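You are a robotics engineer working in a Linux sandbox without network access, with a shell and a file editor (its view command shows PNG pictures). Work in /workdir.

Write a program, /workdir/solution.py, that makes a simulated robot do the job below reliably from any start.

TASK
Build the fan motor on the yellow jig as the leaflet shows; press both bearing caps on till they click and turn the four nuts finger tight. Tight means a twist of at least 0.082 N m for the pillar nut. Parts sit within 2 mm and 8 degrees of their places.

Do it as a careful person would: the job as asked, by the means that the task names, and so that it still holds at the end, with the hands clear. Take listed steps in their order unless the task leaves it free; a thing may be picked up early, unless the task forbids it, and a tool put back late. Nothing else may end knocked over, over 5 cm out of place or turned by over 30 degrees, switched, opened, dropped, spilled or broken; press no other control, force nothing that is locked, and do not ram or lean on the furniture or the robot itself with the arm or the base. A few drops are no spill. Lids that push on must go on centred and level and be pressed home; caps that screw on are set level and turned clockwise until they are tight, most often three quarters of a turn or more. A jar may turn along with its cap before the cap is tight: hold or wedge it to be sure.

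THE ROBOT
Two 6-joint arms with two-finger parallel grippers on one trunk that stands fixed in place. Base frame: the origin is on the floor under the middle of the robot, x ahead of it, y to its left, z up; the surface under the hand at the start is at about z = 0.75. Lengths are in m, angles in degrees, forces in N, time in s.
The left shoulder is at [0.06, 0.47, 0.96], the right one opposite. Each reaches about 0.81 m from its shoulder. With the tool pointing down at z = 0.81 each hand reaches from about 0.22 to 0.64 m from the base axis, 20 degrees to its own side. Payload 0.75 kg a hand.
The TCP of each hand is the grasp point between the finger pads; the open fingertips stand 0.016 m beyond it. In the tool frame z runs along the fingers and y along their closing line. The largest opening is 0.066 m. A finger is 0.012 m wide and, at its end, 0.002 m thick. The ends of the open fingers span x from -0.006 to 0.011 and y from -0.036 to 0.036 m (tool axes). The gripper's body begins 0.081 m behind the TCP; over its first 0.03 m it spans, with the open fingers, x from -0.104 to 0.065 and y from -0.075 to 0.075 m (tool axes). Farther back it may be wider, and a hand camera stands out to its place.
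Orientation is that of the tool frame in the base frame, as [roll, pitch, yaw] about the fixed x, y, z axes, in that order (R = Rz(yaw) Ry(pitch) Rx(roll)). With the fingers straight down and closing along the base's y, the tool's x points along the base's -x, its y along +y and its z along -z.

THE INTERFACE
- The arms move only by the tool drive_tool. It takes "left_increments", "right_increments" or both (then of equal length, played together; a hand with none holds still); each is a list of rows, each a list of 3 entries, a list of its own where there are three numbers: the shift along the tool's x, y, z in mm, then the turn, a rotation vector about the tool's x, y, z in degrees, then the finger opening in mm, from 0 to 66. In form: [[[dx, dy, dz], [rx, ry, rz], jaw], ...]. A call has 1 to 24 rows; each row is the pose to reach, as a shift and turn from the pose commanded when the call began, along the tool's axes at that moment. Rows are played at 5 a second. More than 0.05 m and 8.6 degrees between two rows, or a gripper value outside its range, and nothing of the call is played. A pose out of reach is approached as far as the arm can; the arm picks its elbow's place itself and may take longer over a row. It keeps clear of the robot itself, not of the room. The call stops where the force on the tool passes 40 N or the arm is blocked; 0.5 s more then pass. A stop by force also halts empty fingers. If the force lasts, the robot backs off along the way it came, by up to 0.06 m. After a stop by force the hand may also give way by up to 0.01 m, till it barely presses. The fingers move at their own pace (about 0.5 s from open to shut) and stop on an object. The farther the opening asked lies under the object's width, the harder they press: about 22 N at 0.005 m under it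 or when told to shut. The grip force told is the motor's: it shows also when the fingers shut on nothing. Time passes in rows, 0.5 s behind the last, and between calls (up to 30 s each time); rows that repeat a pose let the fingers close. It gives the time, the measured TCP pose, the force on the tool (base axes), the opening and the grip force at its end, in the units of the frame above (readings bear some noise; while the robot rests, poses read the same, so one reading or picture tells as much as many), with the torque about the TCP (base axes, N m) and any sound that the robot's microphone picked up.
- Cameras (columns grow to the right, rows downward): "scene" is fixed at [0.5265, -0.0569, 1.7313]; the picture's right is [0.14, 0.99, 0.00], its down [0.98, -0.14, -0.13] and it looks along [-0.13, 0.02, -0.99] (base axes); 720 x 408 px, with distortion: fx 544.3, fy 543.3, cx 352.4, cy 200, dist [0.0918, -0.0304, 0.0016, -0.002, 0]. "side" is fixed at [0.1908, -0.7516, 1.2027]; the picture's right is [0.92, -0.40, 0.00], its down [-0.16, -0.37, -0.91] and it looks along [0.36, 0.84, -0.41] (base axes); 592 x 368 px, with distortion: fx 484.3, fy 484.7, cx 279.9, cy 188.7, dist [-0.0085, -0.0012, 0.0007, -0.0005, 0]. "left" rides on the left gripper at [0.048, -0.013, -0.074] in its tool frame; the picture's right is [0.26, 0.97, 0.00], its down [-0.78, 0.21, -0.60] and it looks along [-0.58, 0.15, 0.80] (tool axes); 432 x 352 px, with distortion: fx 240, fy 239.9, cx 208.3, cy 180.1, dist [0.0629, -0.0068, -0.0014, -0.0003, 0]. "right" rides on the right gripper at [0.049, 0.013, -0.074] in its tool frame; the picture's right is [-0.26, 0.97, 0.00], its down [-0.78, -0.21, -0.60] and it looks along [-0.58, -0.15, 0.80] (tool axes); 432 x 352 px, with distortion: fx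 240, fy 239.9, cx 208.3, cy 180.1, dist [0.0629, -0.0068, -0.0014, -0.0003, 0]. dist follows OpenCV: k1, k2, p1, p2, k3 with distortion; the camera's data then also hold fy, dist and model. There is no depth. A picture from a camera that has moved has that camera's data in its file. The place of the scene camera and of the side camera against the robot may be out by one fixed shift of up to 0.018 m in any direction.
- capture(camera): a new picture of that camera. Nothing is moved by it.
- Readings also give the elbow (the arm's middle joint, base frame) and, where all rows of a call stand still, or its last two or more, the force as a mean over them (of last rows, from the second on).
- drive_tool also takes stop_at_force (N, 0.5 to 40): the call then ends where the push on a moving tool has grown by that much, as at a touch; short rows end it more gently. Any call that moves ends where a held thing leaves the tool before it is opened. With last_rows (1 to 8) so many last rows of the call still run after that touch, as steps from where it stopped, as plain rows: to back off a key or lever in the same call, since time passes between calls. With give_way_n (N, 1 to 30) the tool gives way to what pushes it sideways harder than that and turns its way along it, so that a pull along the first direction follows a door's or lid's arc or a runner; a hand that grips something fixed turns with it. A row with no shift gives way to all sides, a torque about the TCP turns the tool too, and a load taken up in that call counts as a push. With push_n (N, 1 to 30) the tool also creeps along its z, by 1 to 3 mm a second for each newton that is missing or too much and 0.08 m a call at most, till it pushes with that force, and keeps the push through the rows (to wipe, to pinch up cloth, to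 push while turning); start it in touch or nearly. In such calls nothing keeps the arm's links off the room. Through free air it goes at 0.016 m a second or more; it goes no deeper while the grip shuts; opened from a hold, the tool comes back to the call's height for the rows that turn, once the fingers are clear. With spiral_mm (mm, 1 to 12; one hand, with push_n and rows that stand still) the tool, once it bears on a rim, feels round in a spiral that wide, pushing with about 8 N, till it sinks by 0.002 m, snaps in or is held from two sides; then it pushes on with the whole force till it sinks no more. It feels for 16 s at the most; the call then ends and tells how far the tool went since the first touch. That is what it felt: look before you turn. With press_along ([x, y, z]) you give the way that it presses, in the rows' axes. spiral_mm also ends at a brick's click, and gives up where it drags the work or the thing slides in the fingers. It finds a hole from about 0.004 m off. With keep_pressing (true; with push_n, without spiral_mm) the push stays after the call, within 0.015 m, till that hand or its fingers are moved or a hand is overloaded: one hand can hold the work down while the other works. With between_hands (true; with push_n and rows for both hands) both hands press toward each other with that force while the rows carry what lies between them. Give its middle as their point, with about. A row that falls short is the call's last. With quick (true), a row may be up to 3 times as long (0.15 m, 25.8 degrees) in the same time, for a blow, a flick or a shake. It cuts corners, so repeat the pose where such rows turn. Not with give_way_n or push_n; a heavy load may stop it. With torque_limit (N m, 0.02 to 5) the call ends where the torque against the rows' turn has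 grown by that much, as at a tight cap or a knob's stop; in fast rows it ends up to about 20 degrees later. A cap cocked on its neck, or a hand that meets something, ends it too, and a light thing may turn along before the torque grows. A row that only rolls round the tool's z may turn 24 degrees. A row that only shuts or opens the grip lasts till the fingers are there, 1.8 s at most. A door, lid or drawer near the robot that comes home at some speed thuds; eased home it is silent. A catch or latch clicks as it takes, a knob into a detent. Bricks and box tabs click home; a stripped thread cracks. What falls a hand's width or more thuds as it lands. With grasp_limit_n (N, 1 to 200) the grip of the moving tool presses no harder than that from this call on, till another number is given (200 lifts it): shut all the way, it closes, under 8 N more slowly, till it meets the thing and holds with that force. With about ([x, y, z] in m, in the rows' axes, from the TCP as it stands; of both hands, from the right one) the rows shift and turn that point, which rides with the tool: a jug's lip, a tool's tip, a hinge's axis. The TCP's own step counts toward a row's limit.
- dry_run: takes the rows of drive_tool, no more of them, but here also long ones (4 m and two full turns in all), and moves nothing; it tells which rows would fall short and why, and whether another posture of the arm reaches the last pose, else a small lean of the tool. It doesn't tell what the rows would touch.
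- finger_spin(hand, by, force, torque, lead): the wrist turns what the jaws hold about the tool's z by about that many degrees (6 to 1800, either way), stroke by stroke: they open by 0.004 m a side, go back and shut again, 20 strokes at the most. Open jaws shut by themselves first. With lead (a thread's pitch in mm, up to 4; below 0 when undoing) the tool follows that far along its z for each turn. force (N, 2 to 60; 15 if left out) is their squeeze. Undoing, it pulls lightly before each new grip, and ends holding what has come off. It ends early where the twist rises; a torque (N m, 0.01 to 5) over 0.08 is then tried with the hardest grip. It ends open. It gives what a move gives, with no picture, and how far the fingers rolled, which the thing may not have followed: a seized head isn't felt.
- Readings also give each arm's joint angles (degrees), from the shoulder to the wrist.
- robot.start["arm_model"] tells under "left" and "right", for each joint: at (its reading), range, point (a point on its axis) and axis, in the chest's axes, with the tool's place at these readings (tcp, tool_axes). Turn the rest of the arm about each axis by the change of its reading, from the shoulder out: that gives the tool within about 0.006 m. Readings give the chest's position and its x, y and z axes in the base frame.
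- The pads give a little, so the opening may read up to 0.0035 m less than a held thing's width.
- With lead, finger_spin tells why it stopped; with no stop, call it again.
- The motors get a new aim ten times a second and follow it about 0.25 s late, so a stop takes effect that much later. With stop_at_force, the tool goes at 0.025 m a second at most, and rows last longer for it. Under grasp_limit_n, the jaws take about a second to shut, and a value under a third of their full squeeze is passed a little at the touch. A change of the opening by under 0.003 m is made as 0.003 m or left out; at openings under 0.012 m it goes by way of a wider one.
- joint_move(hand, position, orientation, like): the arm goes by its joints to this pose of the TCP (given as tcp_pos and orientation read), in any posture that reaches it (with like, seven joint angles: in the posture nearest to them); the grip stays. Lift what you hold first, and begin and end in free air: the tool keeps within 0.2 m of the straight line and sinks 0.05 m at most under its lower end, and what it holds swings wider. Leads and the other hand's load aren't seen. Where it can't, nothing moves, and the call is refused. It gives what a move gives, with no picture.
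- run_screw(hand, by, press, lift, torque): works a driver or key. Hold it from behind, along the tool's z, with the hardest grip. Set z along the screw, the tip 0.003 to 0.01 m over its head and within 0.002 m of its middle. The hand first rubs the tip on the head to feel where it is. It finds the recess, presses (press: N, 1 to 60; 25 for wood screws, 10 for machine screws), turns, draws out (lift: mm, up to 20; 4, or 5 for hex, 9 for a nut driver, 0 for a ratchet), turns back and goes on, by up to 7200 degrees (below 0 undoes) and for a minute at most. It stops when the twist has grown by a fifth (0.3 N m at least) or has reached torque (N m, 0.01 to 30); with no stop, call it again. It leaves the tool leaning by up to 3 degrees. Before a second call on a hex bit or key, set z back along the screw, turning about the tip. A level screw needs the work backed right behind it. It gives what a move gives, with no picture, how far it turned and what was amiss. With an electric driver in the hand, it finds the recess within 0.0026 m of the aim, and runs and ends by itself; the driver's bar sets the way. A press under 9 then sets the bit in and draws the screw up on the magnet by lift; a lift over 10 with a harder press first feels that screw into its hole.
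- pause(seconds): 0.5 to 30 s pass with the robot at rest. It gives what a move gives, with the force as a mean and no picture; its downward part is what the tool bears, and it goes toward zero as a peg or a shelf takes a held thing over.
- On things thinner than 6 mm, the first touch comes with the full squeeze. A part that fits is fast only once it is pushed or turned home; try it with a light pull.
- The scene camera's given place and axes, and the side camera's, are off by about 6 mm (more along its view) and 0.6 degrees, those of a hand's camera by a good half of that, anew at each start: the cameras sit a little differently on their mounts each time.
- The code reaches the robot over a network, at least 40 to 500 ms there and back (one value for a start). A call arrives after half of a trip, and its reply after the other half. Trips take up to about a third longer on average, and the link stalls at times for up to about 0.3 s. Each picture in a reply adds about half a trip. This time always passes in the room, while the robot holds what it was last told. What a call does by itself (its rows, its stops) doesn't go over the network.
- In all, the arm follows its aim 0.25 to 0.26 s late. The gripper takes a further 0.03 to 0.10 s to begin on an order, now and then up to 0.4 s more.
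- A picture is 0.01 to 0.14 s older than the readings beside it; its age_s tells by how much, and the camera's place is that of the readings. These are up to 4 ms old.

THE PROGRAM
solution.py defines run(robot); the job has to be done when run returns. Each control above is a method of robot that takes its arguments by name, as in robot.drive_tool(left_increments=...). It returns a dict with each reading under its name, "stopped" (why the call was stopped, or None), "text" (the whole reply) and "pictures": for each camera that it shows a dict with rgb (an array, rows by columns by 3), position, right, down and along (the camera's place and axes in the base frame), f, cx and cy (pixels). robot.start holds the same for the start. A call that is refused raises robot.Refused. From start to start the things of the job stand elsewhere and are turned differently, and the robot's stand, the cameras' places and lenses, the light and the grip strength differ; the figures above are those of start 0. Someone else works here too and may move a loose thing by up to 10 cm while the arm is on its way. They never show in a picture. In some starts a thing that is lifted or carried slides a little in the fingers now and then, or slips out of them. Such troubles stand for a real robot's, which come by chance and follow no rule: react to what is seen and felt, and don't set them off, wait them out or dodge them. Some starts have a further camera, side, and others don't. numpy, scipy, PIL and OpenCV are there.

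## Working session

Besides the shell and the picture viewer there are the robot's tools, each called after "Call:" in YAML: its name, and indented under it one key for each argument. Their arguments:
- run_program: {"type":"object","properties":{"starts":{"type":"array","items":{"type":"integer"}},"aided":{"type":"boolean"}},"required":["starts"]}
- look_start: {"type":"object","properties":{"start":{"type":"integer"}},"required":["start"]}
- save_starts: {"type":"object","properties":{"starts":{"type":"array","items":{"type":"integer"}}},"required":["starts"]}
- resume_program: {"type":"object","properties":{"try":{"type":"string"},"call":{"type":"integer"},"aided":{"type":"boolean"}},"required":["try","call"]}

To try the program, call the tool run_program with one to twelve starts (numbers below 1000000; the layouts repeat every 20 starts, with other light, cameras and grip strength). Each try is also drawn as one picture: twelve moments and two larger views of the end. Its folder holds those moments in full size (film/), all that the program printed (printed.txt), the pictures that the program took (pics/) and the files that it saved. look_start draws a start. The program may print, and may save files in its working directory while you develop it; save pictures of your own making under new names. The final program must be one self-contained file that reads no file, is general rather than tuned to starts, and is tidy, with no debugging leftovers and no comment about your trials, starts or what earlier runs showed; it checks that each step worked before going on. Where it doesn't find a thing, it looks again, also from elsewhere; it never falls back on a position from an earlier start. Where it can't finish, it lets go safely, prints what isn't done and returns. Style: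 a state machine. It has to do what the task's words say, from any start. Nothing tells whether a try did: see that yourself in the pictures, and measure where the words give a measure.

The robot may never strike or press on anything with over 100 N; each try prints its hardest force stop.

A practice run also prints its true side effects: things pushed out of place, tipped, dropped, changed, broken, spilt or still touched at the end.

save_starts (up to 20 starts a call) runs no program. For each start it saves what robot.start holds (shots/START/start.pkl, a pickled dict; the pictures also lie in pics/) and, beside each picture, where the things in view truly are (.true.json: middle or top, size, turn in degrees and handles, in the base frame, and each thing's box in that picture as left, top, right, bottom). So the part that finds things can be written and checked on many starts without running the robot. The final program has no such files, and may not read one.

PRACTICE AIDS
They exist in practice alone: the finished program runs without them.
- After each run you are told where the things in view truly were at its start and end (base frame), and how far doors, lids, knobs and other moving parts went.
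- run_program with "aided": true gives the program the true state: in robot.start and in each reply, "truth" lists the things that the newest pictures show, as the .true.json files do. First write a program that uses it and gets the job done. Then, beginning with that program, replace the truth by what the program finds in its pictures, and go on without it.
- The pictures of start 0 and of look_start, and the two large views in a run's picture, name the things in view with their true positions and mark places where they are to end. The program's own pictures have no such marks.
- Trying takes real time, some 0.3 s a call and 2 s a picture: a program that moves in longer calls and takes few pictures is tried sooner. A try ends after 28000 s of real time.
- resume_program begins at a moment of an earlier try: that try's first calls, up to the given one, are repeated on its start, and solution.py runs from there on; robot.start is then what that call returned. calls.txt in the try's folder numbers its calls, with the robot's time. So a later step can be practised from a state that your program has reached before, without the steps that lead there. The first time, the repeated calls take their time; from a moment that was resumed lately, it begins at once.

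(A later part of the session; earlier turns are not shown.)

View /workdir/v/all_scene.png

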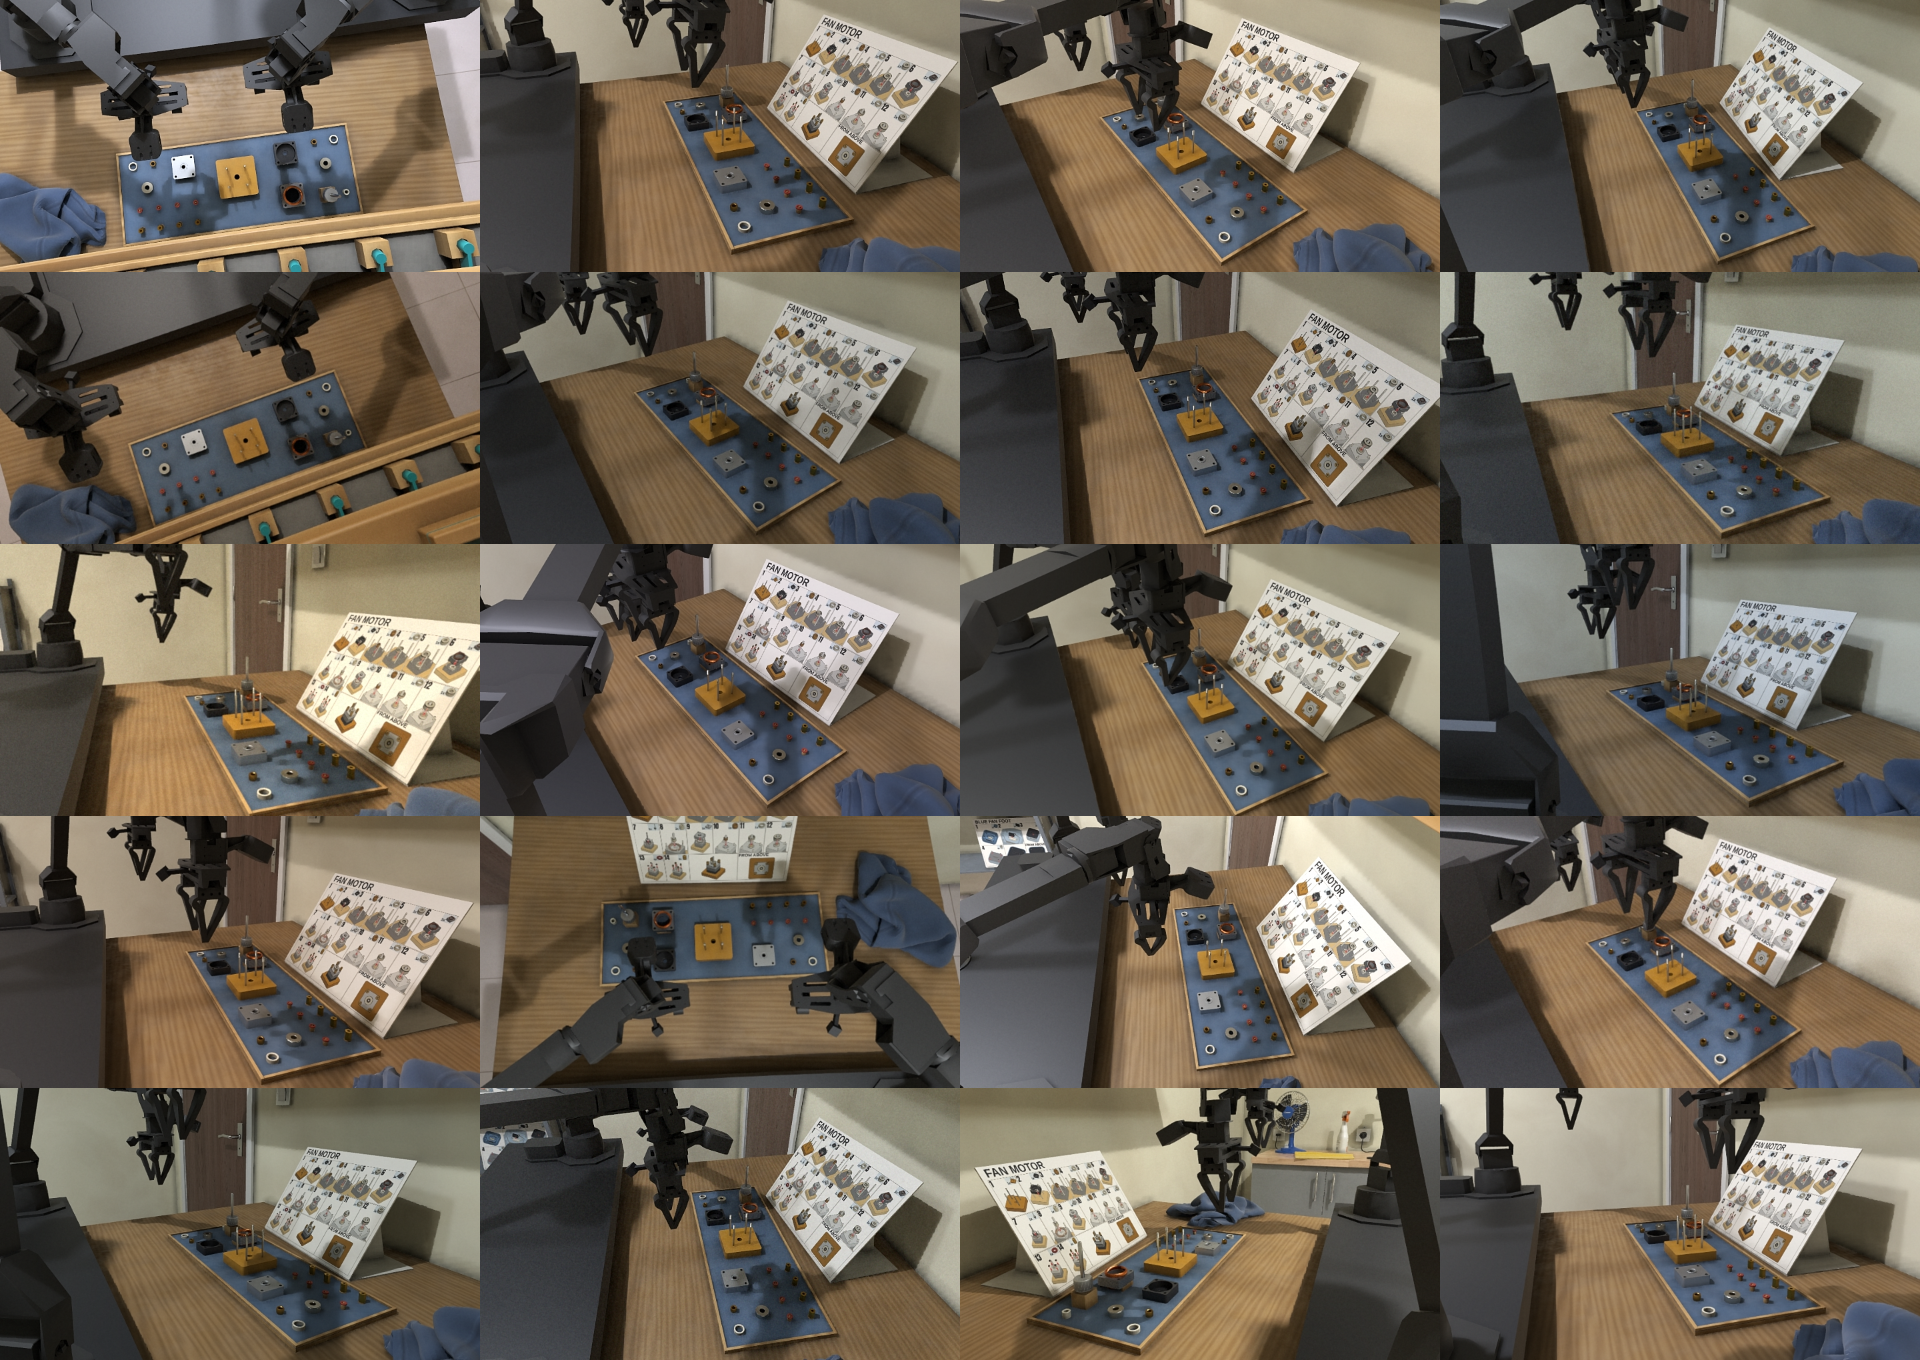

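View /workdir/v/a.png

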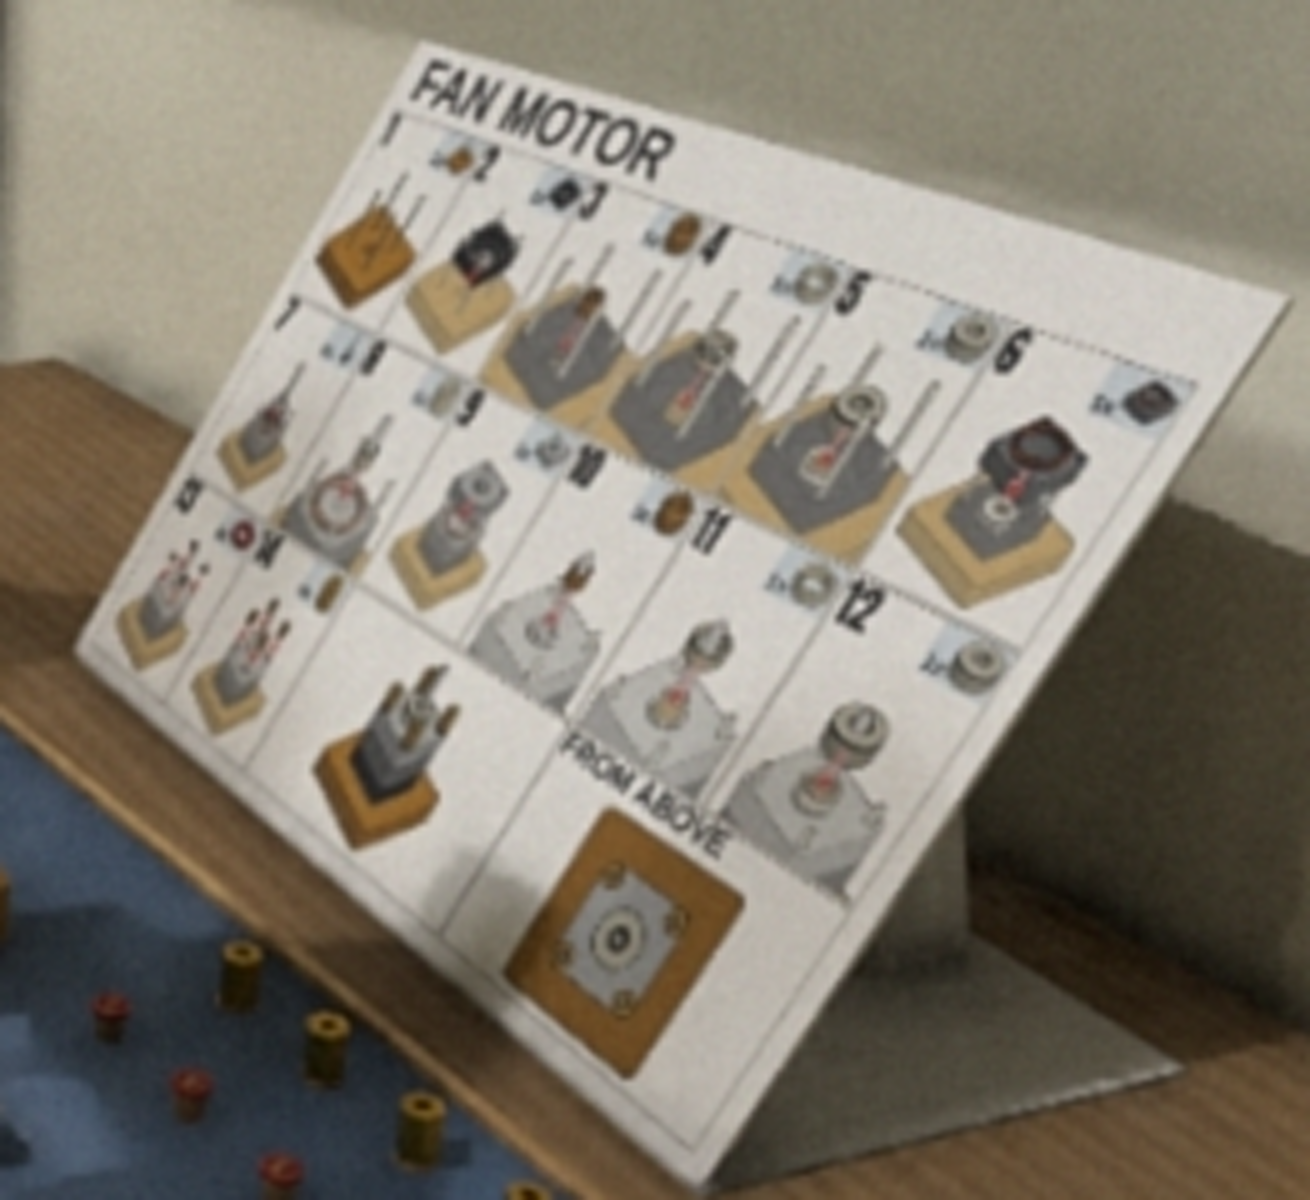

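```bash
cd /workdir; python3 -c "
import json,glob,pickle,numpy as np
for s in range(20):
    T={}
    for f in glob.glob(f'shots/{s}/pics/*.true.json'):
        for t in json.load(open(f))['things']:
            T[(t['name'],tuple(t['centre']))]=t
    d=pickle.load(open(f'shots/{s}/start.pkl','rb'))
    print('START',s,len(T),'L',d['left_tcp_pos'],d['left_orientation'],'R',d['right_tcp_pos'],d['right_orientation'], d['chest position'])
    print('   scene',d['pictures']['scene']['position'],'side',d['pictures']['side']['position'], [ (c,p['rgb'].shape,p['f']) for c,p in d['pictures'].items()])
    if s<4:
      for k in sorted(T): print('     ',k,T[k]['size'],T[k]['yaw'],T[k]['tilt'])
    else:
      print('    ',[(k[0],k[1],T[k]['yaw']) for k in sorted(T) if k[0] in('stator','front end bell','rear end bell','armature')])
"
```

```text
START 0 16 L [0.3487, 0.0509, 1.0283] [179.1, -0.5, 179.7] R [0.3621, -0.2064, 0.9999] [-179.4, -0.7, -179.8] [-0.0001, -0.0001, 0.9601]
   scene [ 0.5265 -0.0569  1.7313] side [ 0.1908 -0.7516  1.2027] [('scene', (408, 720, 3), 544.3), ('right', (352, 432, 3), 240.0), ('left', (352, 432, 3), 240.0), ('side', (368, 592, 3), 484.3)]
      ('armature', (0.595, 0.165, 0.825)) [0.035, 0.035, 0.128] -90.0 0
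      ('bearing cap', (0.515, -0.295, 0.764)) [0.029, 0.029, 0.013] -90.0 0
      ('bearing cap', (0.515, 0.175, 0.764)) [0.029, 0.029, 0.013] -90.0 0
      ('felt ring', (0.455, -0.328, 0.762)) [0.023, 0.023, 0.008] -90.0 0
      ('felt ring', (0.455, 0.208, 0.762)) [0.023, 0.023, 0.008] -90.0 0
      ('fibre washer', (0.57, -0.319, 0.769)) [0.013, 0.013, 0.003] -90.0 0
      ('fibre washer', (0.57, -0.271, 0.769)) [0.013, 0.013, 0.003] -90.0 0
      ('fibre washer', (0.57, -0.223, 0.769)) [0.013, 0.013, 0.003] -90.0 0
      ('fibre washer', (0.57, -0.175, 0.769)) [0.013, 0.013, 0.003] -90.0 0
      ('front end bell', (0.475, -0.195, 0.769)) [0.058, 0.058, 0.022] -90.0 0
      ('nylon spacer', (0.595, 0.215, 0.764)) [0.015, 0.015, 0.013] -90.0 0
      ('pillar nut', (0.62, -0.175, 0.769)) [0.012, 0.014, 0.018] -90.0 0
      ('rear end bell', (0.475, 0.075, 0.768)) [0.058, 0.058, 0.02] -90.0 0
      ('shaft bush', (0.455, -0.275, 0.763)) [0.015, 0.015, 0.011] -90.0 0
      ('shaft bush', (0.455, 0.155, 0.763)) [0.015, 0.015, 0.011] -90.0 0
      ('stator', (0.585, 0.075, 0.778)) [0.058, 0.058, 0.036] -90.0 0
START 1 16 L [0.3399, 0.0937, 1.0063] [179.2, -0.5, 179.8] R [0.3845, -0.275, 1.0533] [-179.5, -0.7, -179.8] [-0.0001, 0.0002, 0.9601]
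   scene [ 0.2575 -0.7704  1.2479] side [0.0889 0.5973 1.2168] [('scene', (408, 720, 3), 544.3), ('right', (352, 432, 3), 240.0), ('left', (352, 432, 3), 240.0), ('side', (368, 592, 3), 505.9)]
      ('armature', (0.595, 0.165, 0.825)) [0.035, 0.035, 0.128] -90.0 0
      ('bearing cap', (0.515, -0.295, 0.764)) [0.029, 0.029, 0.013] -90.0 0
      ('bearing cap', (0.515, 0.175, 0.764)) [0.029, 0.029, 0.013] -90.0 0
      ('felt ring', (0.455, -0.328, 0.762)) [0.023, 0.023, 0.008] -90.0 0
      ('felt ring', (0.455, 0.208, 0.762)) [0.023, 0.023, 0.008] -90.0 0
      ('fibre washer', (0.57, -0.319, 0.769)) [0.013, 0.013, 0.003] -90.0 0
      ('fibre washer', (0.57, -0.271, 0.769)) [0.013, 0.013, 0.003] -90.0 0
      ('fibre washer', (0.57, -0.223, 0.769)) [0.013, 0.013, 0.003] -90.0 0
      ('fibre washer', (0.57, -0.175, 0.769)) [0.013, 0.013, 0.003] -90.0 0
      ('front end bell', (0.475, -0.195, 0.769)) [0.058, 0.058, 0.022] -90.0 0
      ('nylon spacer', (0.595, 0.215, 0.764)) [0.015, 0.015, 0.013] -90.0 0
      ('pillar nut', (0.62, -0.175, 0.769)) [0.012, 0.014, 0.018] -90.0 0
      ('rear end bell', (0.475, 0.075, 0.768)) [0.058, 0.058, 0.02] -90.0 0
      ('shaft bush', (0.455, -0.275, 0.763)) [0.015, 0.015, 0.011] -90.0 0
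      ('shaft bush', (0.455, 0.155, 0.763)) [0.015, 0.015, 0.011] -90.0 0
      ('stator', (0.585, 0.075, 0.778)) [0.058, 0.058, 0.036] -90.0 0
START 2 16 L [0.3415, 0.089, 1.0288] [179.3, -0.5, 179.8] R [0.3537, -0.2217, 1.0365] [-179.6, -0.6, -179.7] [0.0003, 0.0, 0.9599]
   scene [ 0.1395 -0.6717  1.3471] side [0.0798 0.6118 1.1628] [('scene', (408, 720, 3), 518.9), ('right', (352, 432, 3), 240.0), ('left', (352, 432, 3), 240.0), ('side', (368, 592, 3), 519.2)]
      ('armature', (0.595, 0.165, 0.825)) [0.035, 0.035, 0.128] -90.0 0
      ('bearing cap', (0.515, -0.295, 0.764)) [0.029, 0.029, 0.013] -90.0 0
      ('bearing cap', (0.515, 0.175, 0.764)) [0.029, 0.029, 0.013] -90.0 0
      ('felt ring', (0.455, -0.328, 0.762)) [0.023, 0.023, 0.008] -90.0 0
      ('felt ring', (0.455, 0.208, 0.762)) [0.023, 0.023, 0.008] -90.0 0
      ('fibre washer', (0.57, -0.319, 0.769)) [0.013, 0.013, 0.003] -90.0 0
      ('fibre washer', (0.57, -0.271, 0.769)) [0.013, 0.013, 0.003] -90.0 0
      ('fibre washer', (0.57, -0.223, 0.769)) [0.013, 0.013, 0.003] -90.0 0
      ('fibre washer', (0.57, -0.175, 0.769)) [0.013, 0.013, 0.003] -90.0 0
      ('front end bell', (0.475, -0.195, 0.769)) [0.058, 0.058, 0.022] -90.0 0
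      ('nylon spacer', (0.595, 0.215, 0.764)) [0.015, 0.015, 0.013] -90.0 0
      ('pillar nut', (0.62, -0.175, 0.769)) [0.012, 0.014, 0.018] -90.0 0
      ('rear end bell', (0.475, 0.075, 0.768)) [0.058, 0.058, 0.02] -90.0 0
      ('shaft bush', (0.455, -0.275, 0.763)) [0.015, 0.015, 0.011] -90.0 0
      ('shaft bush', (0.455, 0.155, 0.763)) [0.015, 0.015, 0.011] -90.0 0
      ('stator', (0.585, 0.075, 0.778)) [0.058, 0.058, 0.036] -90.0 0
START 3 16 L [0.3361, 0.1072, 0.9762] [179.3, -0.5, 179.8] R [0.3047, -0.1776, 1.071] [-179.4, -0.6, -179.7] [-0.0002, -0.0, 0.9601]
   scene [ 0.2145 -0.6834  1.3404] side [0.2692 0.7081 1.0584] [('scene', (408, 720, 3), 476.5), ('right', (352, 432, 3), 240.0), ('left', (352, 432, 3), 240.0), ('side', (368, 592, 3), 512.5)]
      ('armature', (0.595, 0.165, 0.825)) [0.035, 0.035, 0.128] -90.0 0
      ('bearing cap', (0.515, -0.295, 0.764)) [0.029, 0.029, 0.013] -90.0 0
      ('bearing cap', (0.515, 0.175, 0.764)) [0.029, 0.029, 0.013] -90.0 0
      ('felt ring', (0.455, -0.328, 0.762)) [0.023, 0.023, 0.008] -90.0 0
      ('felt ring', (0.455, 0.208, 0.762)) [0.023, 0.023, 0.008] -90.0 0
      ('fibre washer', (0.57, -0.319, 0.769)) [0.013, 0.013, 0.003] -90.0 0
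      ('fibre washer', (0.57, -0.271, 0.769)) [0.013, 0.013, 0.003] -90.0 0
      ('fibre washer', (0.57, -0.223, 0.769)) [0.013, 0.013, 0.003] -90.0 0
      ('fibre washer', (0.57, -0.175, 0.769)) [0.013, 0.013, 0.003] -90.0 0
      ('front end bell', (0.475, -0.195, 0.769)) [0.058, 0.058, 0.022] -90.0 0
      ('nylon spacer', (0.595, 0.215, 0.764)) [0.015, 0.015, 0.013] -90.0 0
      ('pillar nut', (0.62, -0.175, 0.769)) [0.012, 0.014, 0.018] -90.0 0
      ('rear end bell', (0.475, 0.075, 0.768)) [0.058, 0.058, 0.02] -90.0 0
      ('shaft bush', (0.455, -0.275, 0.763)) [0.015, 0.015, 0.011] -90.0 0
      ('shaft bush', (0.455, 0.155, 0.763)) [0.015, 0.015, 0.011] -90.0 0
      ('stator', (0.585, 0.075, 0.778)) [0.058, 0.058, 0.036] -90.0 0
START 4 16 L [0.3476, 0.0595, 1.0333] [179.2, -0.5, 179.8] R [0.3802, -0.3139, 1.0852] [-179.6, -0.6, -179.8] [-0.0001, 0.0002, 0.96]
   scene [ 0.5376 -0.0991  1.7434] side [ 0.2574 -0.8254  1.1098] [('scene', (408, 720, 3), 520.2), ('right', (352, 432, 3), 240.0), ('left', (352, 432, 3), 240.0), ('side', (368, 592, 3), 505.3)]
     [('armature', (0.595, 0.165, 0.825), -90.0), ('front end bell', (0.475, -0.195, 0.769), -90.0), ('rear end bell', (0.475, 0.075, 0.768), -90.0), ('stator', (0.585, 0.075, 0.778), -90.0)]
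START 5 16 L [0.2777, 0.0807, 1.0685] [179.2, -0.4, 179.7] R [0.3082, -0.1714, 1.1032] [-179.4, -0.6, -179.7] [-0.0001, 0.0, 0.96]
   scene [ 0.133  -0.6656  1.3238] side [0.0609 0.6052 1.1348] [('scene', (408, 720, 3), 504.6), ('right', (352, 432, 3), 240.0), ('left', (352, 432, 3), 240.0), ('side', (368, 592, 3), 515.9)]
     [('armature', (0.595, 0.165, 0.825), -90.0), ('front end bell', (0.475, -0.195, 0.769), -90.0), ('rear end bell', (0.475, 0.075, 0.768), -90.0), ('stator', (0.585, 0.075, 0.778), -90.0)]
START 6 16 L [0.2756, 0.087, 1.0602] [179.2, -0.4, 179.8] R [0.3431, -0.238, 1.0982] [-179.6, -0.4, -179.9] [-0.0, -0.0001, 0.96]
   scene [ 0.2702 -0.7472  1.3469] side [0.2191 0.7054 1.1435] [('scene', (408, 720, 3), 515.2), ('right', (352, 432, 3), 240.0), ('left', (352, 432, 3), 240.0), ('side', (368, 592, 3), 512.3)]
     [('armature', (0.595, 0.165, 0.825), -90.0), ('front end bell', (0.475, -0.195, 0.769), -90.0), ('rear end bell', (0.475, 0.075, 0.768), -90.0), ('stator', (0.585, 0.075, 0.778), -90.0)]
START 7 16 L [0.2836, 0.0548, 1.0549] [179.1, -0.4, 179.8] R [0.3599, -0.2115, 1.0399] [-179.5, -0.6, -179.6] [0.0001, -0.0001, 0.96]
   scene [ 0.1291 -0.7587  1.134 ] side [0.1856 0.6723 1.1074] [('scene', (408, 720, 3), 526.8), ('right', (352, 432, 3), 240.0), ('left', (352, 432, 3), 240.0), ('side', (368, 592, 3), 503.8)]
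     [('armature', (0.595, 0.165, 0.825), -90.0), ('front end bell', (0.475, -0.195, 0.769), -90.0), ('rear end bell', (0.475, 0.075, 0.768), -90.0), ('stator', (0.585, 0.075, 0.778), -90.0)]
START 8 16 L [0.3459, 0.0635, 0.9753] [179.3, -0.7, 179.7] R [0.3296, -0.2573, 1.0738] [-179.4, -0.6, -179.8] [-0.0002, -0.0001, 0.96]
   scene [ 0.2554 -0.8208  1.0835] side [0.0719 0.5909 1.2149] [('scene', (408, 720, 3), 532.4), ('right', (352, 432, 3), 240.0), ('left', (352, 432, 3), 240.0), ('side', (368, 592, 3), 519.2)]
     [('armature', (0.595, 0.165, 0.825), -90.0), ('front end bell', (0.475, -0.195, 0.769), -90.0), ('rear end bell', (0.475, 0.075, 0.768), -90.0), ('stator', (0.585, 0.075, 0.778), -90.0)]
START 9 16 L [0.3474, 0.0575, 0.9757] [179.2, -0.6, 179.7] R [0.3026, -0.1824, 1.107] [-179.3, -0.6, -179.7] [0.0001, 0.0001, 0.96]
   scene [ 0.1241 -0.624   1.4038] side [-0.1246  0.4399  1.1955] [('scene', (408, 720, 3), 526.7), ('right', (352, 432, 3), 240.0), ('left', (352, 432, 3), 240.0), ('side', (368, 592, 3), 519.2)]
     [('armature', (0.595, 0.165, 0.825), -90.0), ('front end bell', (0.475, -0.195, 0.769), -90.0), ('rear end bell', (0.475, 0.075, 0.768), -90.0), ('stator', (0.585, 0.075, 0.778), -90.0)]
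START 10 16 L [0.3488, 0.0496, 0.9752] [179.2, -0.6, 179.7] R [0.3234, -0.2649, 1.0793] [-179.5, -0.6, -179.9] [0.0, -0.0, 0.9599]
   scene [ 0.1891 -0.6971  1.3716] side [0.0404 0.6081 1.1251] [('scene', (408, 720, 3), 495.1), ('right', (352, 432, 3), 240.0), ('left', (352, 432, 3), 240.0), ('side', (368, 592, 3), 519.2)]
     [('armature', (0.595, 0.165, 0.825), -90.0), ('front end bell', (0.475, -0.195, 0.769), -90.0), ('rear end bell', (0.475, 0.075, 0.768), -90.0), ('stator', (0.585, 0.075, 0.778), -90.0)]
START 11 16 L [0.3432, 0.0797, 0.9758] [179.2, -0.6, 179.8] R [0.3043, -0.1796, 1.0707] [-179.3, -0.5, -179.8] [-0.0, 0.0001, 0.9599]
   scene [ 0.0646 -0.7183  1.1229] side [0.2795 0.684  1.1739] [('scene', (408, 720, 3), 532.1), ('right', (352, 432, 3), 240.0), ('left', (352, 432, 3), 240.0), ('side', (368, 592, 3), 487.7)]
     [('armature', (0.595, 0.165, 0.825), -90.0), ('front end bell', (0.475, -0.195, 0.769), -90.0), ('rear end bell', (0.475, 0.075, 0.768), -90.0), ('stator', (0.585, 0.075, 0.778), -90.0)]
START 12 16 L [0.2852, 0.0425, 1.0505] [179.2, -0.4, 179.7] R [0.3463, -0.2746, 1.0035] [-179.6, -0.7, -179.9] [-0.0001, 0.0, 0.96]
   scene [ 0.2319 -0.7909  1.1598] side [0.0837 0.6131 1.1601] [('scene', (408, 720, 3), 512.2), ('right', (352, 432, 3), 240.0), ('left', (352, 432, 3), 240.0), ('side', (368, 592, 3), 508.5)]
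     [('armature', (0.595, 0.165, 0.825), -90.0), ('front end bell', (0.475, -0.195, 0.769), -90.0), ('rear end bell', (0.475, 0.075, 0.768), -90.0), ('stator', (0.585, 0.075, 0.778), -90.0)]
START 13 16 L [0.3454, 0.0671, 0.9753] [179.2, -0.6, 179.7] R [0.336, -0.2485, 1.0686] [-179.5, -0.5, -179.8] [-0.0002, -0.0001, 0.96]
   scene [ 0.2903 -0.0523  1.7174] side [ 0.1133 -0.7399  1.1587] [('scene', (408, 720, 3), 521.7), ('right', (352, 432, 3), 240.0), ('left', (352, 432, 3), 240.0), ('side', (368, 592, 3), 497.4)]
     [('armature', (0.595, 0.165, 0.825), -90.0), ('front end bell', (0.475, -0.195, 0.769), -90.0), ('rear end bell', (0.475, 0.075, 0.768), -90.0), ('stator', (0.585, 0.075, 0.778), -90.0)]
START 14 16 L [0.2843, 0.0491, 1.0482] [179.1, -0.4, 179.8] R [0.3491, -0.2293, 1.0694] [-179.4, -0.7, -179.8] [0.0001, 0.0001, 0.9601]
   scene [ 0.3781 -0.6494  1.4692] side [0.1675 0.6747 1.0626] [('scene', (408, 720, 3), 445.0), ('right', (352, 432, 3), 240.0), ('left', (352, 432, 3), 240.0), ('side', (368, 592, 3), 517.9)]
     [('armature', (0.595, 0.165, 0.825), -90.0), ('front end bell', (0.475, -0.195, 0.769), -90.0), ('rear end bell', (0.475, 0.075, 0.768), -90.0), ('stator', (0.585, 0.075, 0.778), -90.0)]
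START 15 16 L [0.3395, 0.0954, 1.0392] [179.2, -0.6, 179.8] R [0.3444, -0.236, 1.0907] [-179.5, -0.5, -179.9] [-0.0, -0.0001, 0.96]
   scene [ 0.1177 -0.6678  1.3311] side [0.2264 0.6768 1.1589] [('scene', (408, 720, 3), 521.0), ('right', (352, 432, 3), 240.0), ('left', (352, 432, 3), 240.0), ('side', (368, 592, 3), 491.2)]
     [('armature', (0.595, 0.165, 0.825), -90.0), ('front end bell', (0.475, -0.195, 0.769), -90.0), ('rear end bell', (0.475, 0.075, 0.768), -90.0), ('stator', (0.585, 0.075, 0.778), -90.0)]
START 16 16 L [0.3434, 0.0795, 0.9756] [179.2, -0.6, 179.7] R [0.3026, -0.1828, 1.0906] [-179.4, -0.5, -179.8] [-0.0, -0.0001, 0.9601]
   scene [ 0.1009 -0.7267  1.115 ] side [0.2435 0.671  1.1878] [('scene', (408, 720, 3), 520.1), ('right', (352, 432, 3), 240.0), ('left', (352, 432, 3), 240.0), ('side', (368, 592, 3), 488.4)]
     [('armature', (0.595, 0.165, 0.825), -90.0), ('front end bell', (0.475, -0.195, 0.769), -90.0), ('rear end bell', (0.475, 0.075, 0.768), -90.0), ('stator', (0.585, 0.075, 0.778), -90.0)]
START 17 16 L [0.3445, 0.0721, 0.9754] [179.2, -0.6, 179.8] R [0.3326, -0.2517, 1.0316] [-179.6, -0.7, -179.8] [0.0001, -0.0, 0.9601]
   scene [ 0.3254 -0.7402  1.3654] side [0.6188 0.7187 1.0661] [('scene', (408, 720, 3), 483.3), ('right', (352, 432, 3), 240.0), ('left', (352, 432, 3), 240.0), ('side', (368, 592, 3), 493.8)]
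     [('armature', (0.595, 0.165, 0.825), -90.0), ('front end bell', (0.475, -0.195, 0.769), -90.0), ('rear end bell', (0.475, 0.075, 0.768), -90.0), ('stator', (0.585, 0.075, 0.778), -90.0)]
START 18 16 L [0.3433, 0.0786, 0.9756] [179.2, -0.6, 179.8] R [0.3705, -0.2906, 1.0495] [-179.5, -0.6, -179.9] [-0.0001, -0.0001, 0.96]
   scene [0.153  0.6668 1.1194] side [ 0.1499 -0.7903  1.1039] [('scene', (408, 720, 3), 534.4), ('right', (352, 432, 3), 240.0), ('left', (352, 432, 3), 240.0), ('side', (368, 592, 3), 519.2)]
     [('armature', (0.595, 0.165, 0.825), -90.0), ('front end bell', (0.475, -0.195, 0.769), -90.0), ('rear end bell', (0.475, 0.075, 0.768), -90.0), ('stator', (0.585, 0.075, 0.778), -90.0)]
START 19 16 L [0.2765, 0.0838, 1.0625] [179.1, -0.4, 179.8] R [0.4586, -0.3561, 1.0165] [-179.8, -0.8, -179.8] [-0.0001, -0.0002, 0.9602]
   scene [ 0.218  -0.8159  1.0708] side [0.0764 0.615  1.1172] [('scene', (408, 720, 3), 544.3), ('right', (352, 432, 3), 240.0), ('left', (352, 432, 3), 240.0), ('side', (368, 592, 3), 514.5)]
     [('armature', (0.595, 0.165, 0.825), -90.0), ('front end bell', (0.475, -0.195, 0.769), -90.0), ('rear end bell', (0.475, 0.075, 0.768), -90.0), ('stator', (0.585, 0.075, 0.778), -90.0)]
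```

```bash
cd /workdir; python3 -c "
import cv2,glob,numpy as np
ims=[cv2.imread(f'shots/{i}/pics/000_side.png') for i in range(20)]
ims=[cv2.resize(i,(474,294)) for i in ims]
cv2.imwrite('v/all_side.png',np.vstack([np.hstack(ims[r*4:r*4+4]) for r in range(5)]))
ims=[cv2.imread(f'shots/{i}/pics/000_{c}.png') for i in range(6) for c in ('left','right')]
cv2.imwrite('v/all_hand.png',np.vstack([np.hstack(ims[r*4:r*4+4]) for r in range(3)]))
"
```

```text
(no output)
```

View /workdir/v/all_side.png

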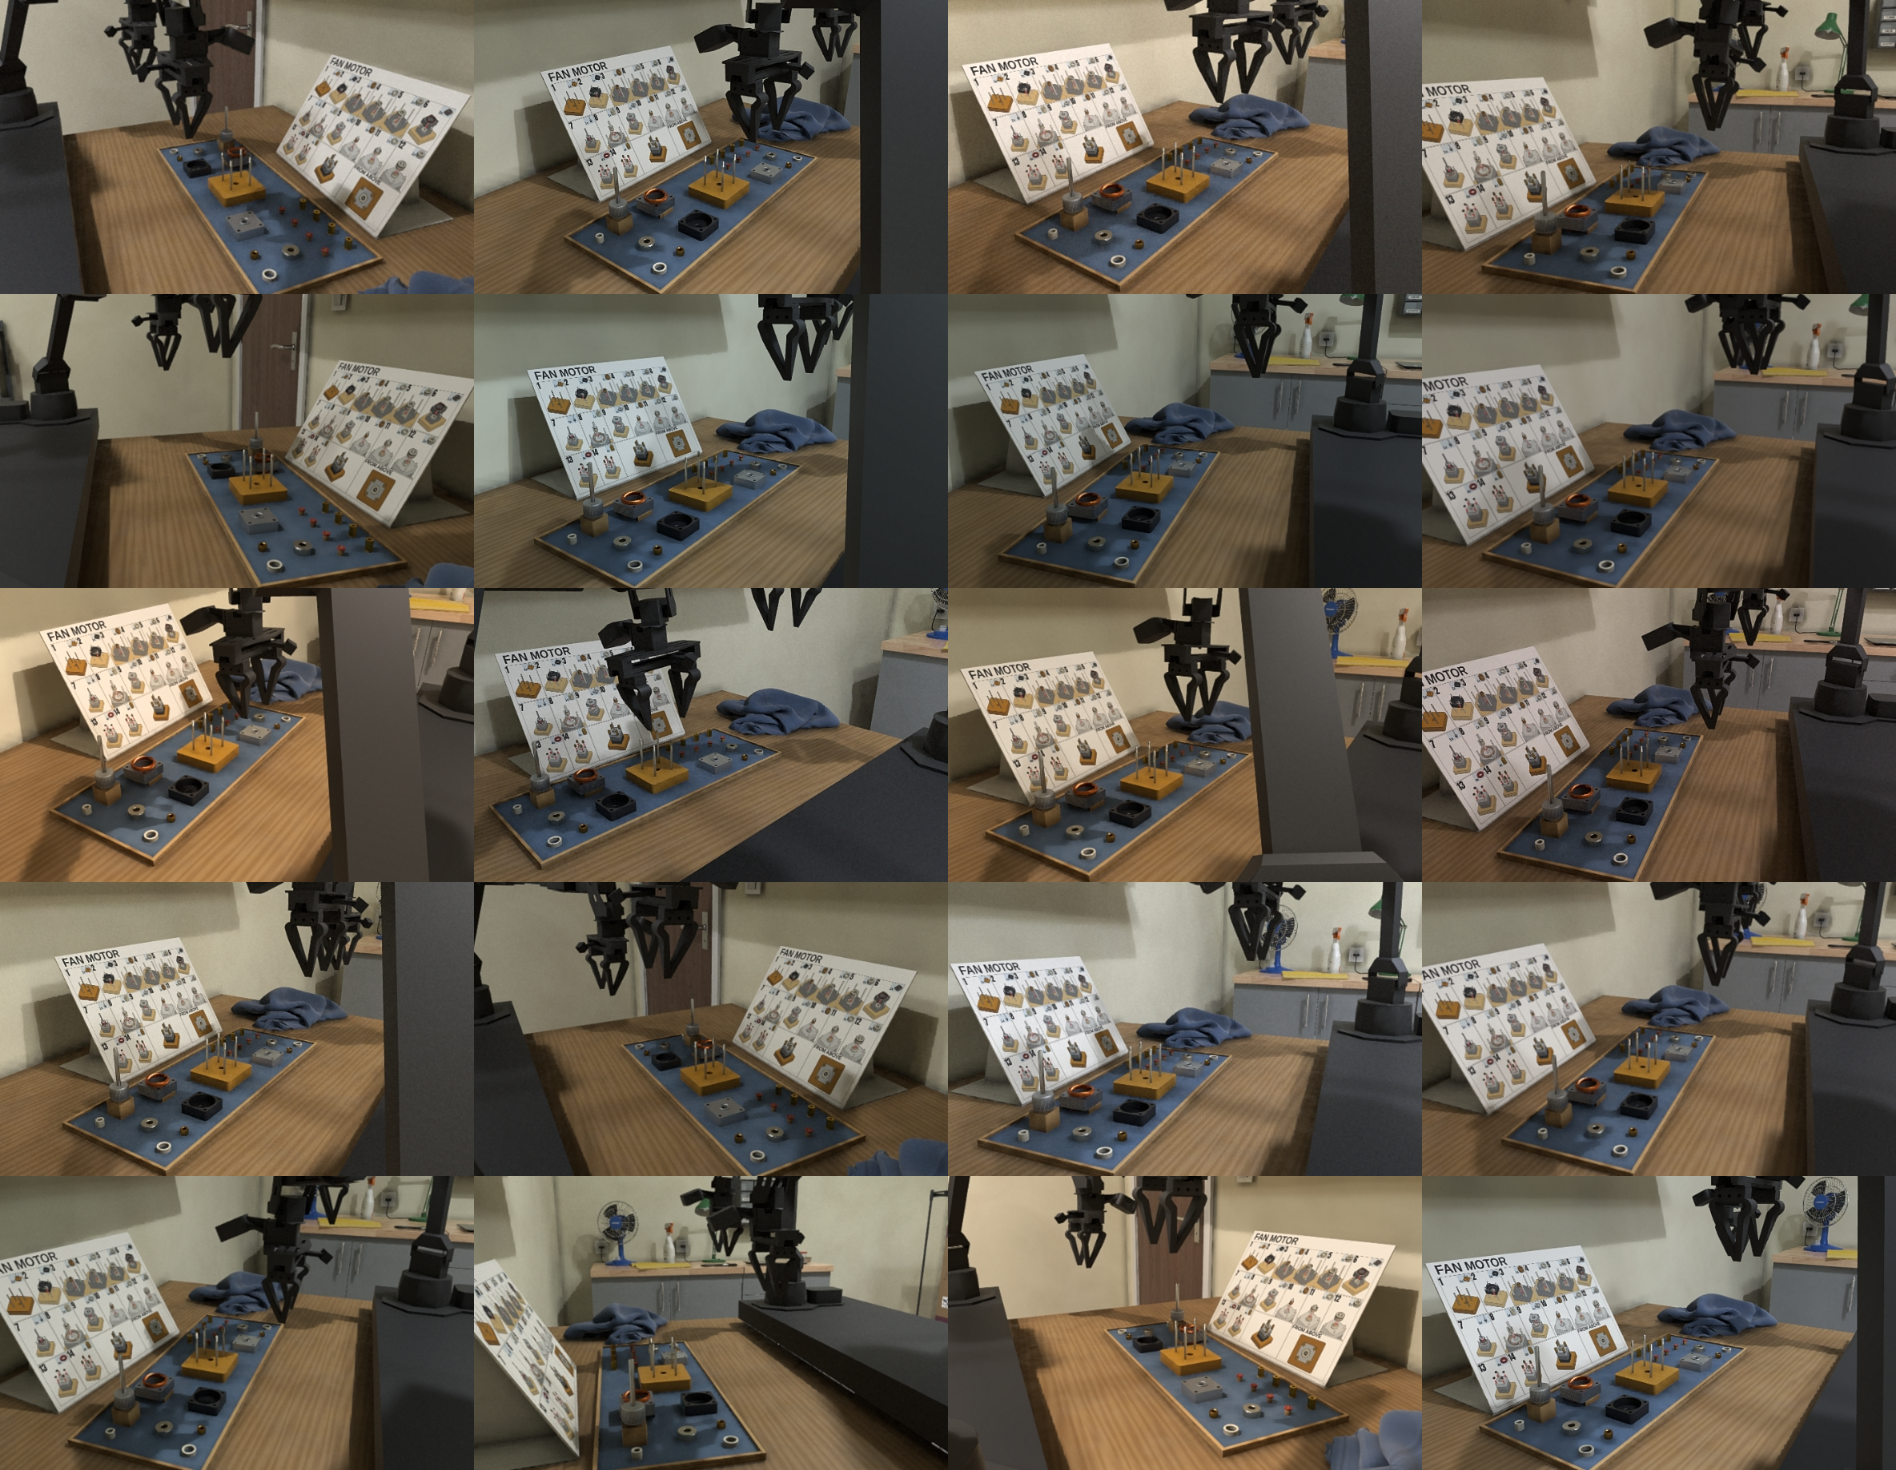

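View /workdir/v/all_hand.png

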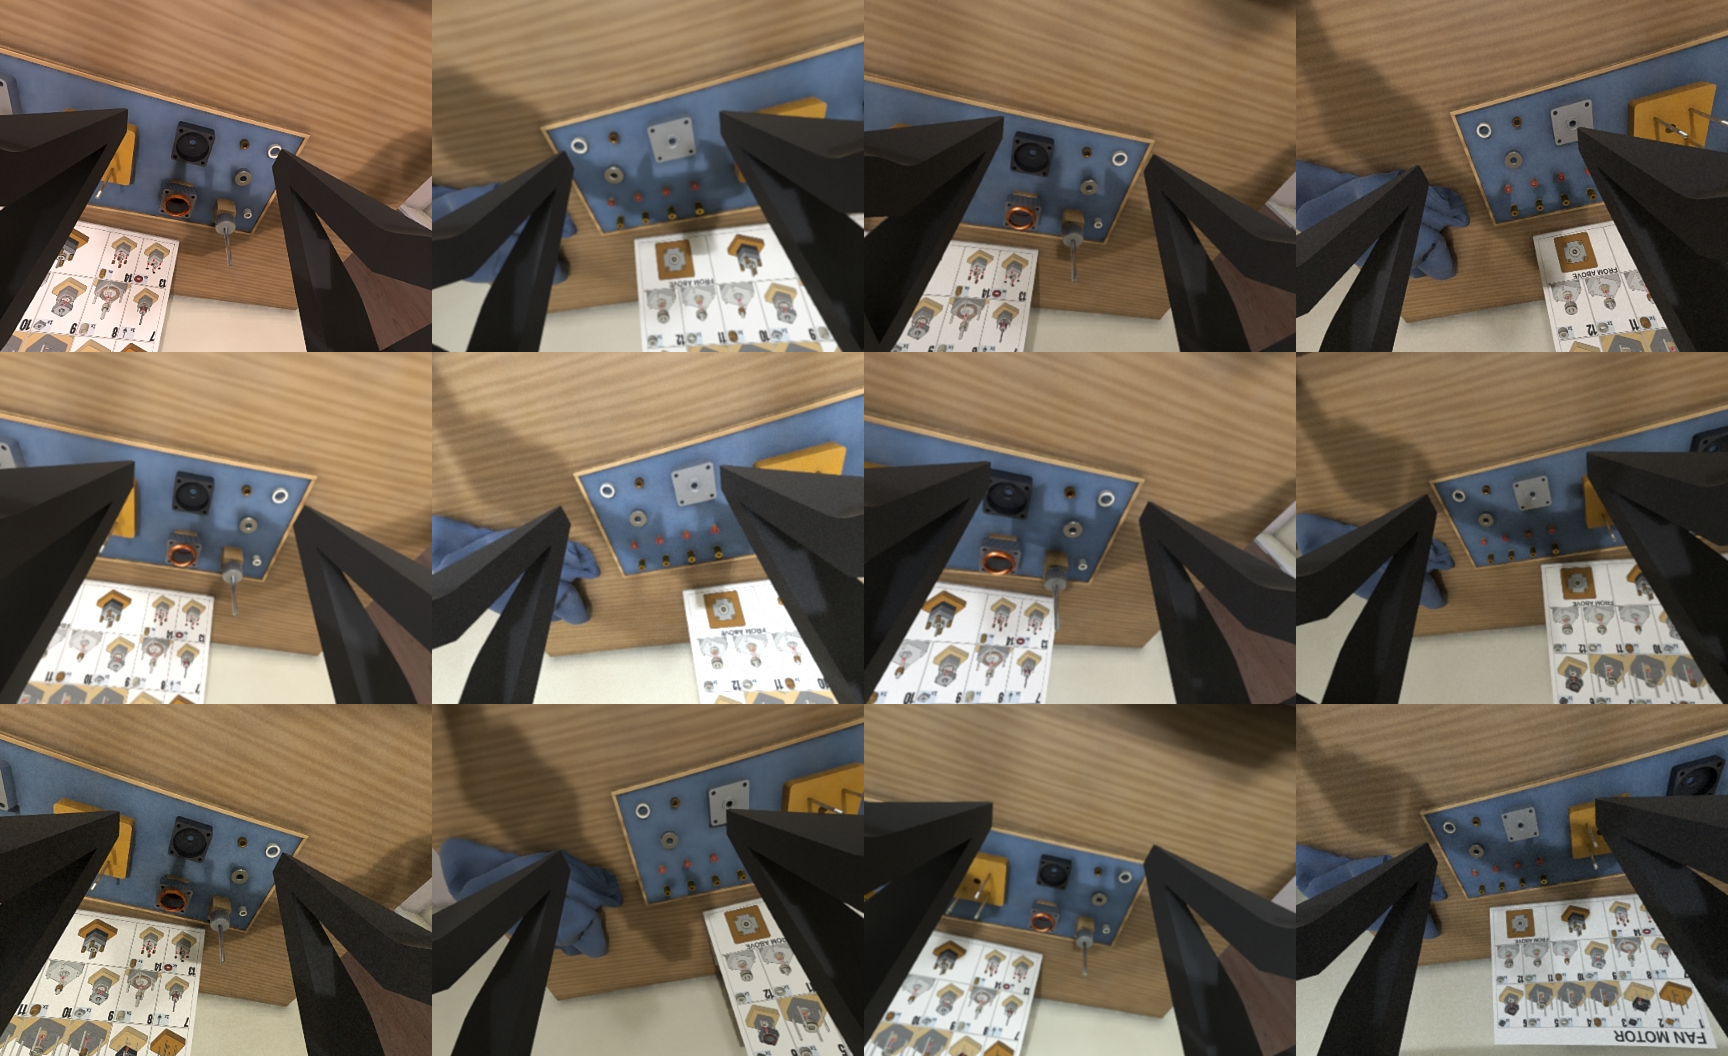

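```bash
cd /workdir; cat > solution.py <<'EOF'
import numpy as np, pickle, os, time
from scipy.spatial.transform import Rotation as Rot

def rpy(o): return Rot.from_euler('xyz', o, degrees=True).as_matrix()
DOWN = rpy([180,0,180])
def Rz(a): return Rot.from_euler('z',a,degrees=True).as_matrix()
def Ry(a): return Rot.from_euler('y',a,degrees=True).as_matrix()
LOG=[]
class Arm:
    def __init__(s, robot, name):
        s.r=robot; s.n=name
        s.p=np.array(robot.start[name+'_tcp_pos']); s.R=rpy(robot.start[name+'_orientation']); s.jaw=66
    def go(s,p,R,jaw=None,step=0.03,**kw):
        jaw=s.jaw if jaw is None else jaw
        d=s.R.T@(np.array(p)-s.p); rv=Rot.from_matrix(s.R.T@R).as_rotvec(degrees=True)
        n=int(max(1,np.ceil(np.linalg.norm(d)/step),np.ceil(np.linalg.norm(rv)/7)))
        rows=[[list(d*1000*k/n),list(rv*k/n),jaw] for k in range(1,n+1)]
        rows+= [rows[-1]]*min(2,24-n)
        out=s.r.drive_tool(**{s.n+'_increments':rows},**kw)
        s.p=np.array(p,float); s.R=R; s.jaw=jaw
        print(s.n,'cmd',np.round(p,4),np.round(Rot.from_matrix(R).as_euler('xyz',degrees=True),1),'got',out[s.n+'_tcp_pos'],out[s.n+'_orientation'],out['stopped'],out['clock'],list(out['pictures']))
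        return out
    def cap(s,tag):
        o=s.r.capture(camera=s.n); LOG.append((tag,o)); return o

def run(robot):
    print(os.getcwd(), os.listdir('.'), os.path.exists('/workdir/v'))
    print([m for m in dir(robot) if not m.startswith('_')])
    print(robot.start.keys())
    print(robot.start.get('truth'))
    L=Arm(robot,'left'); R=Arm(robot,'right')
    o=R.go([0.36,-0.3,1.0],DOWN)
    print(o['text'])
    for y in (0.03,-0.06):
      for z in (0.95,0.89):
        L.go([0.60,y,z+0.03],Ry(-15)@DOWN)
        o=L.cap('leaf')
    print(o['text']); print(o.keys())
    L.go([0.5,0.05,0.95],DOWN); L.cap('a')
    for p in ([0.475,0.075,0.83],[0.455,0.18,0.81],[0.515,0.175,0.81],[0.50,0.19,0.90],[0.55,0.19,0.92],[0.56,0.075,0.85],[0.5,0.0,0.9],[0.53,-0.06,0.89]):
        L.go(p,DOWN); L.cap('b')
    L.go([0.4,0.2,1.0],DOWN)
    for p in ([0.55,-0.15,0.95],):
        R.go(p,Ry(-15)@DOWN); R.cap('c')
    for p in ([0.53,-0.06,0.89],[0.475,-0.195,0.88],[0.475,-0.195,0.82],[0.455,-0.3,0.81],[0.515,-0.295,0.81],[0.57,-0.25,0.82],[0.57,-0.2,0.81]):
        R.go(p,DOWN); R.cap('c')
    pickle.dump(LOG,open('log.pkl','wb'))
EOF
```

```text
(no output)
```

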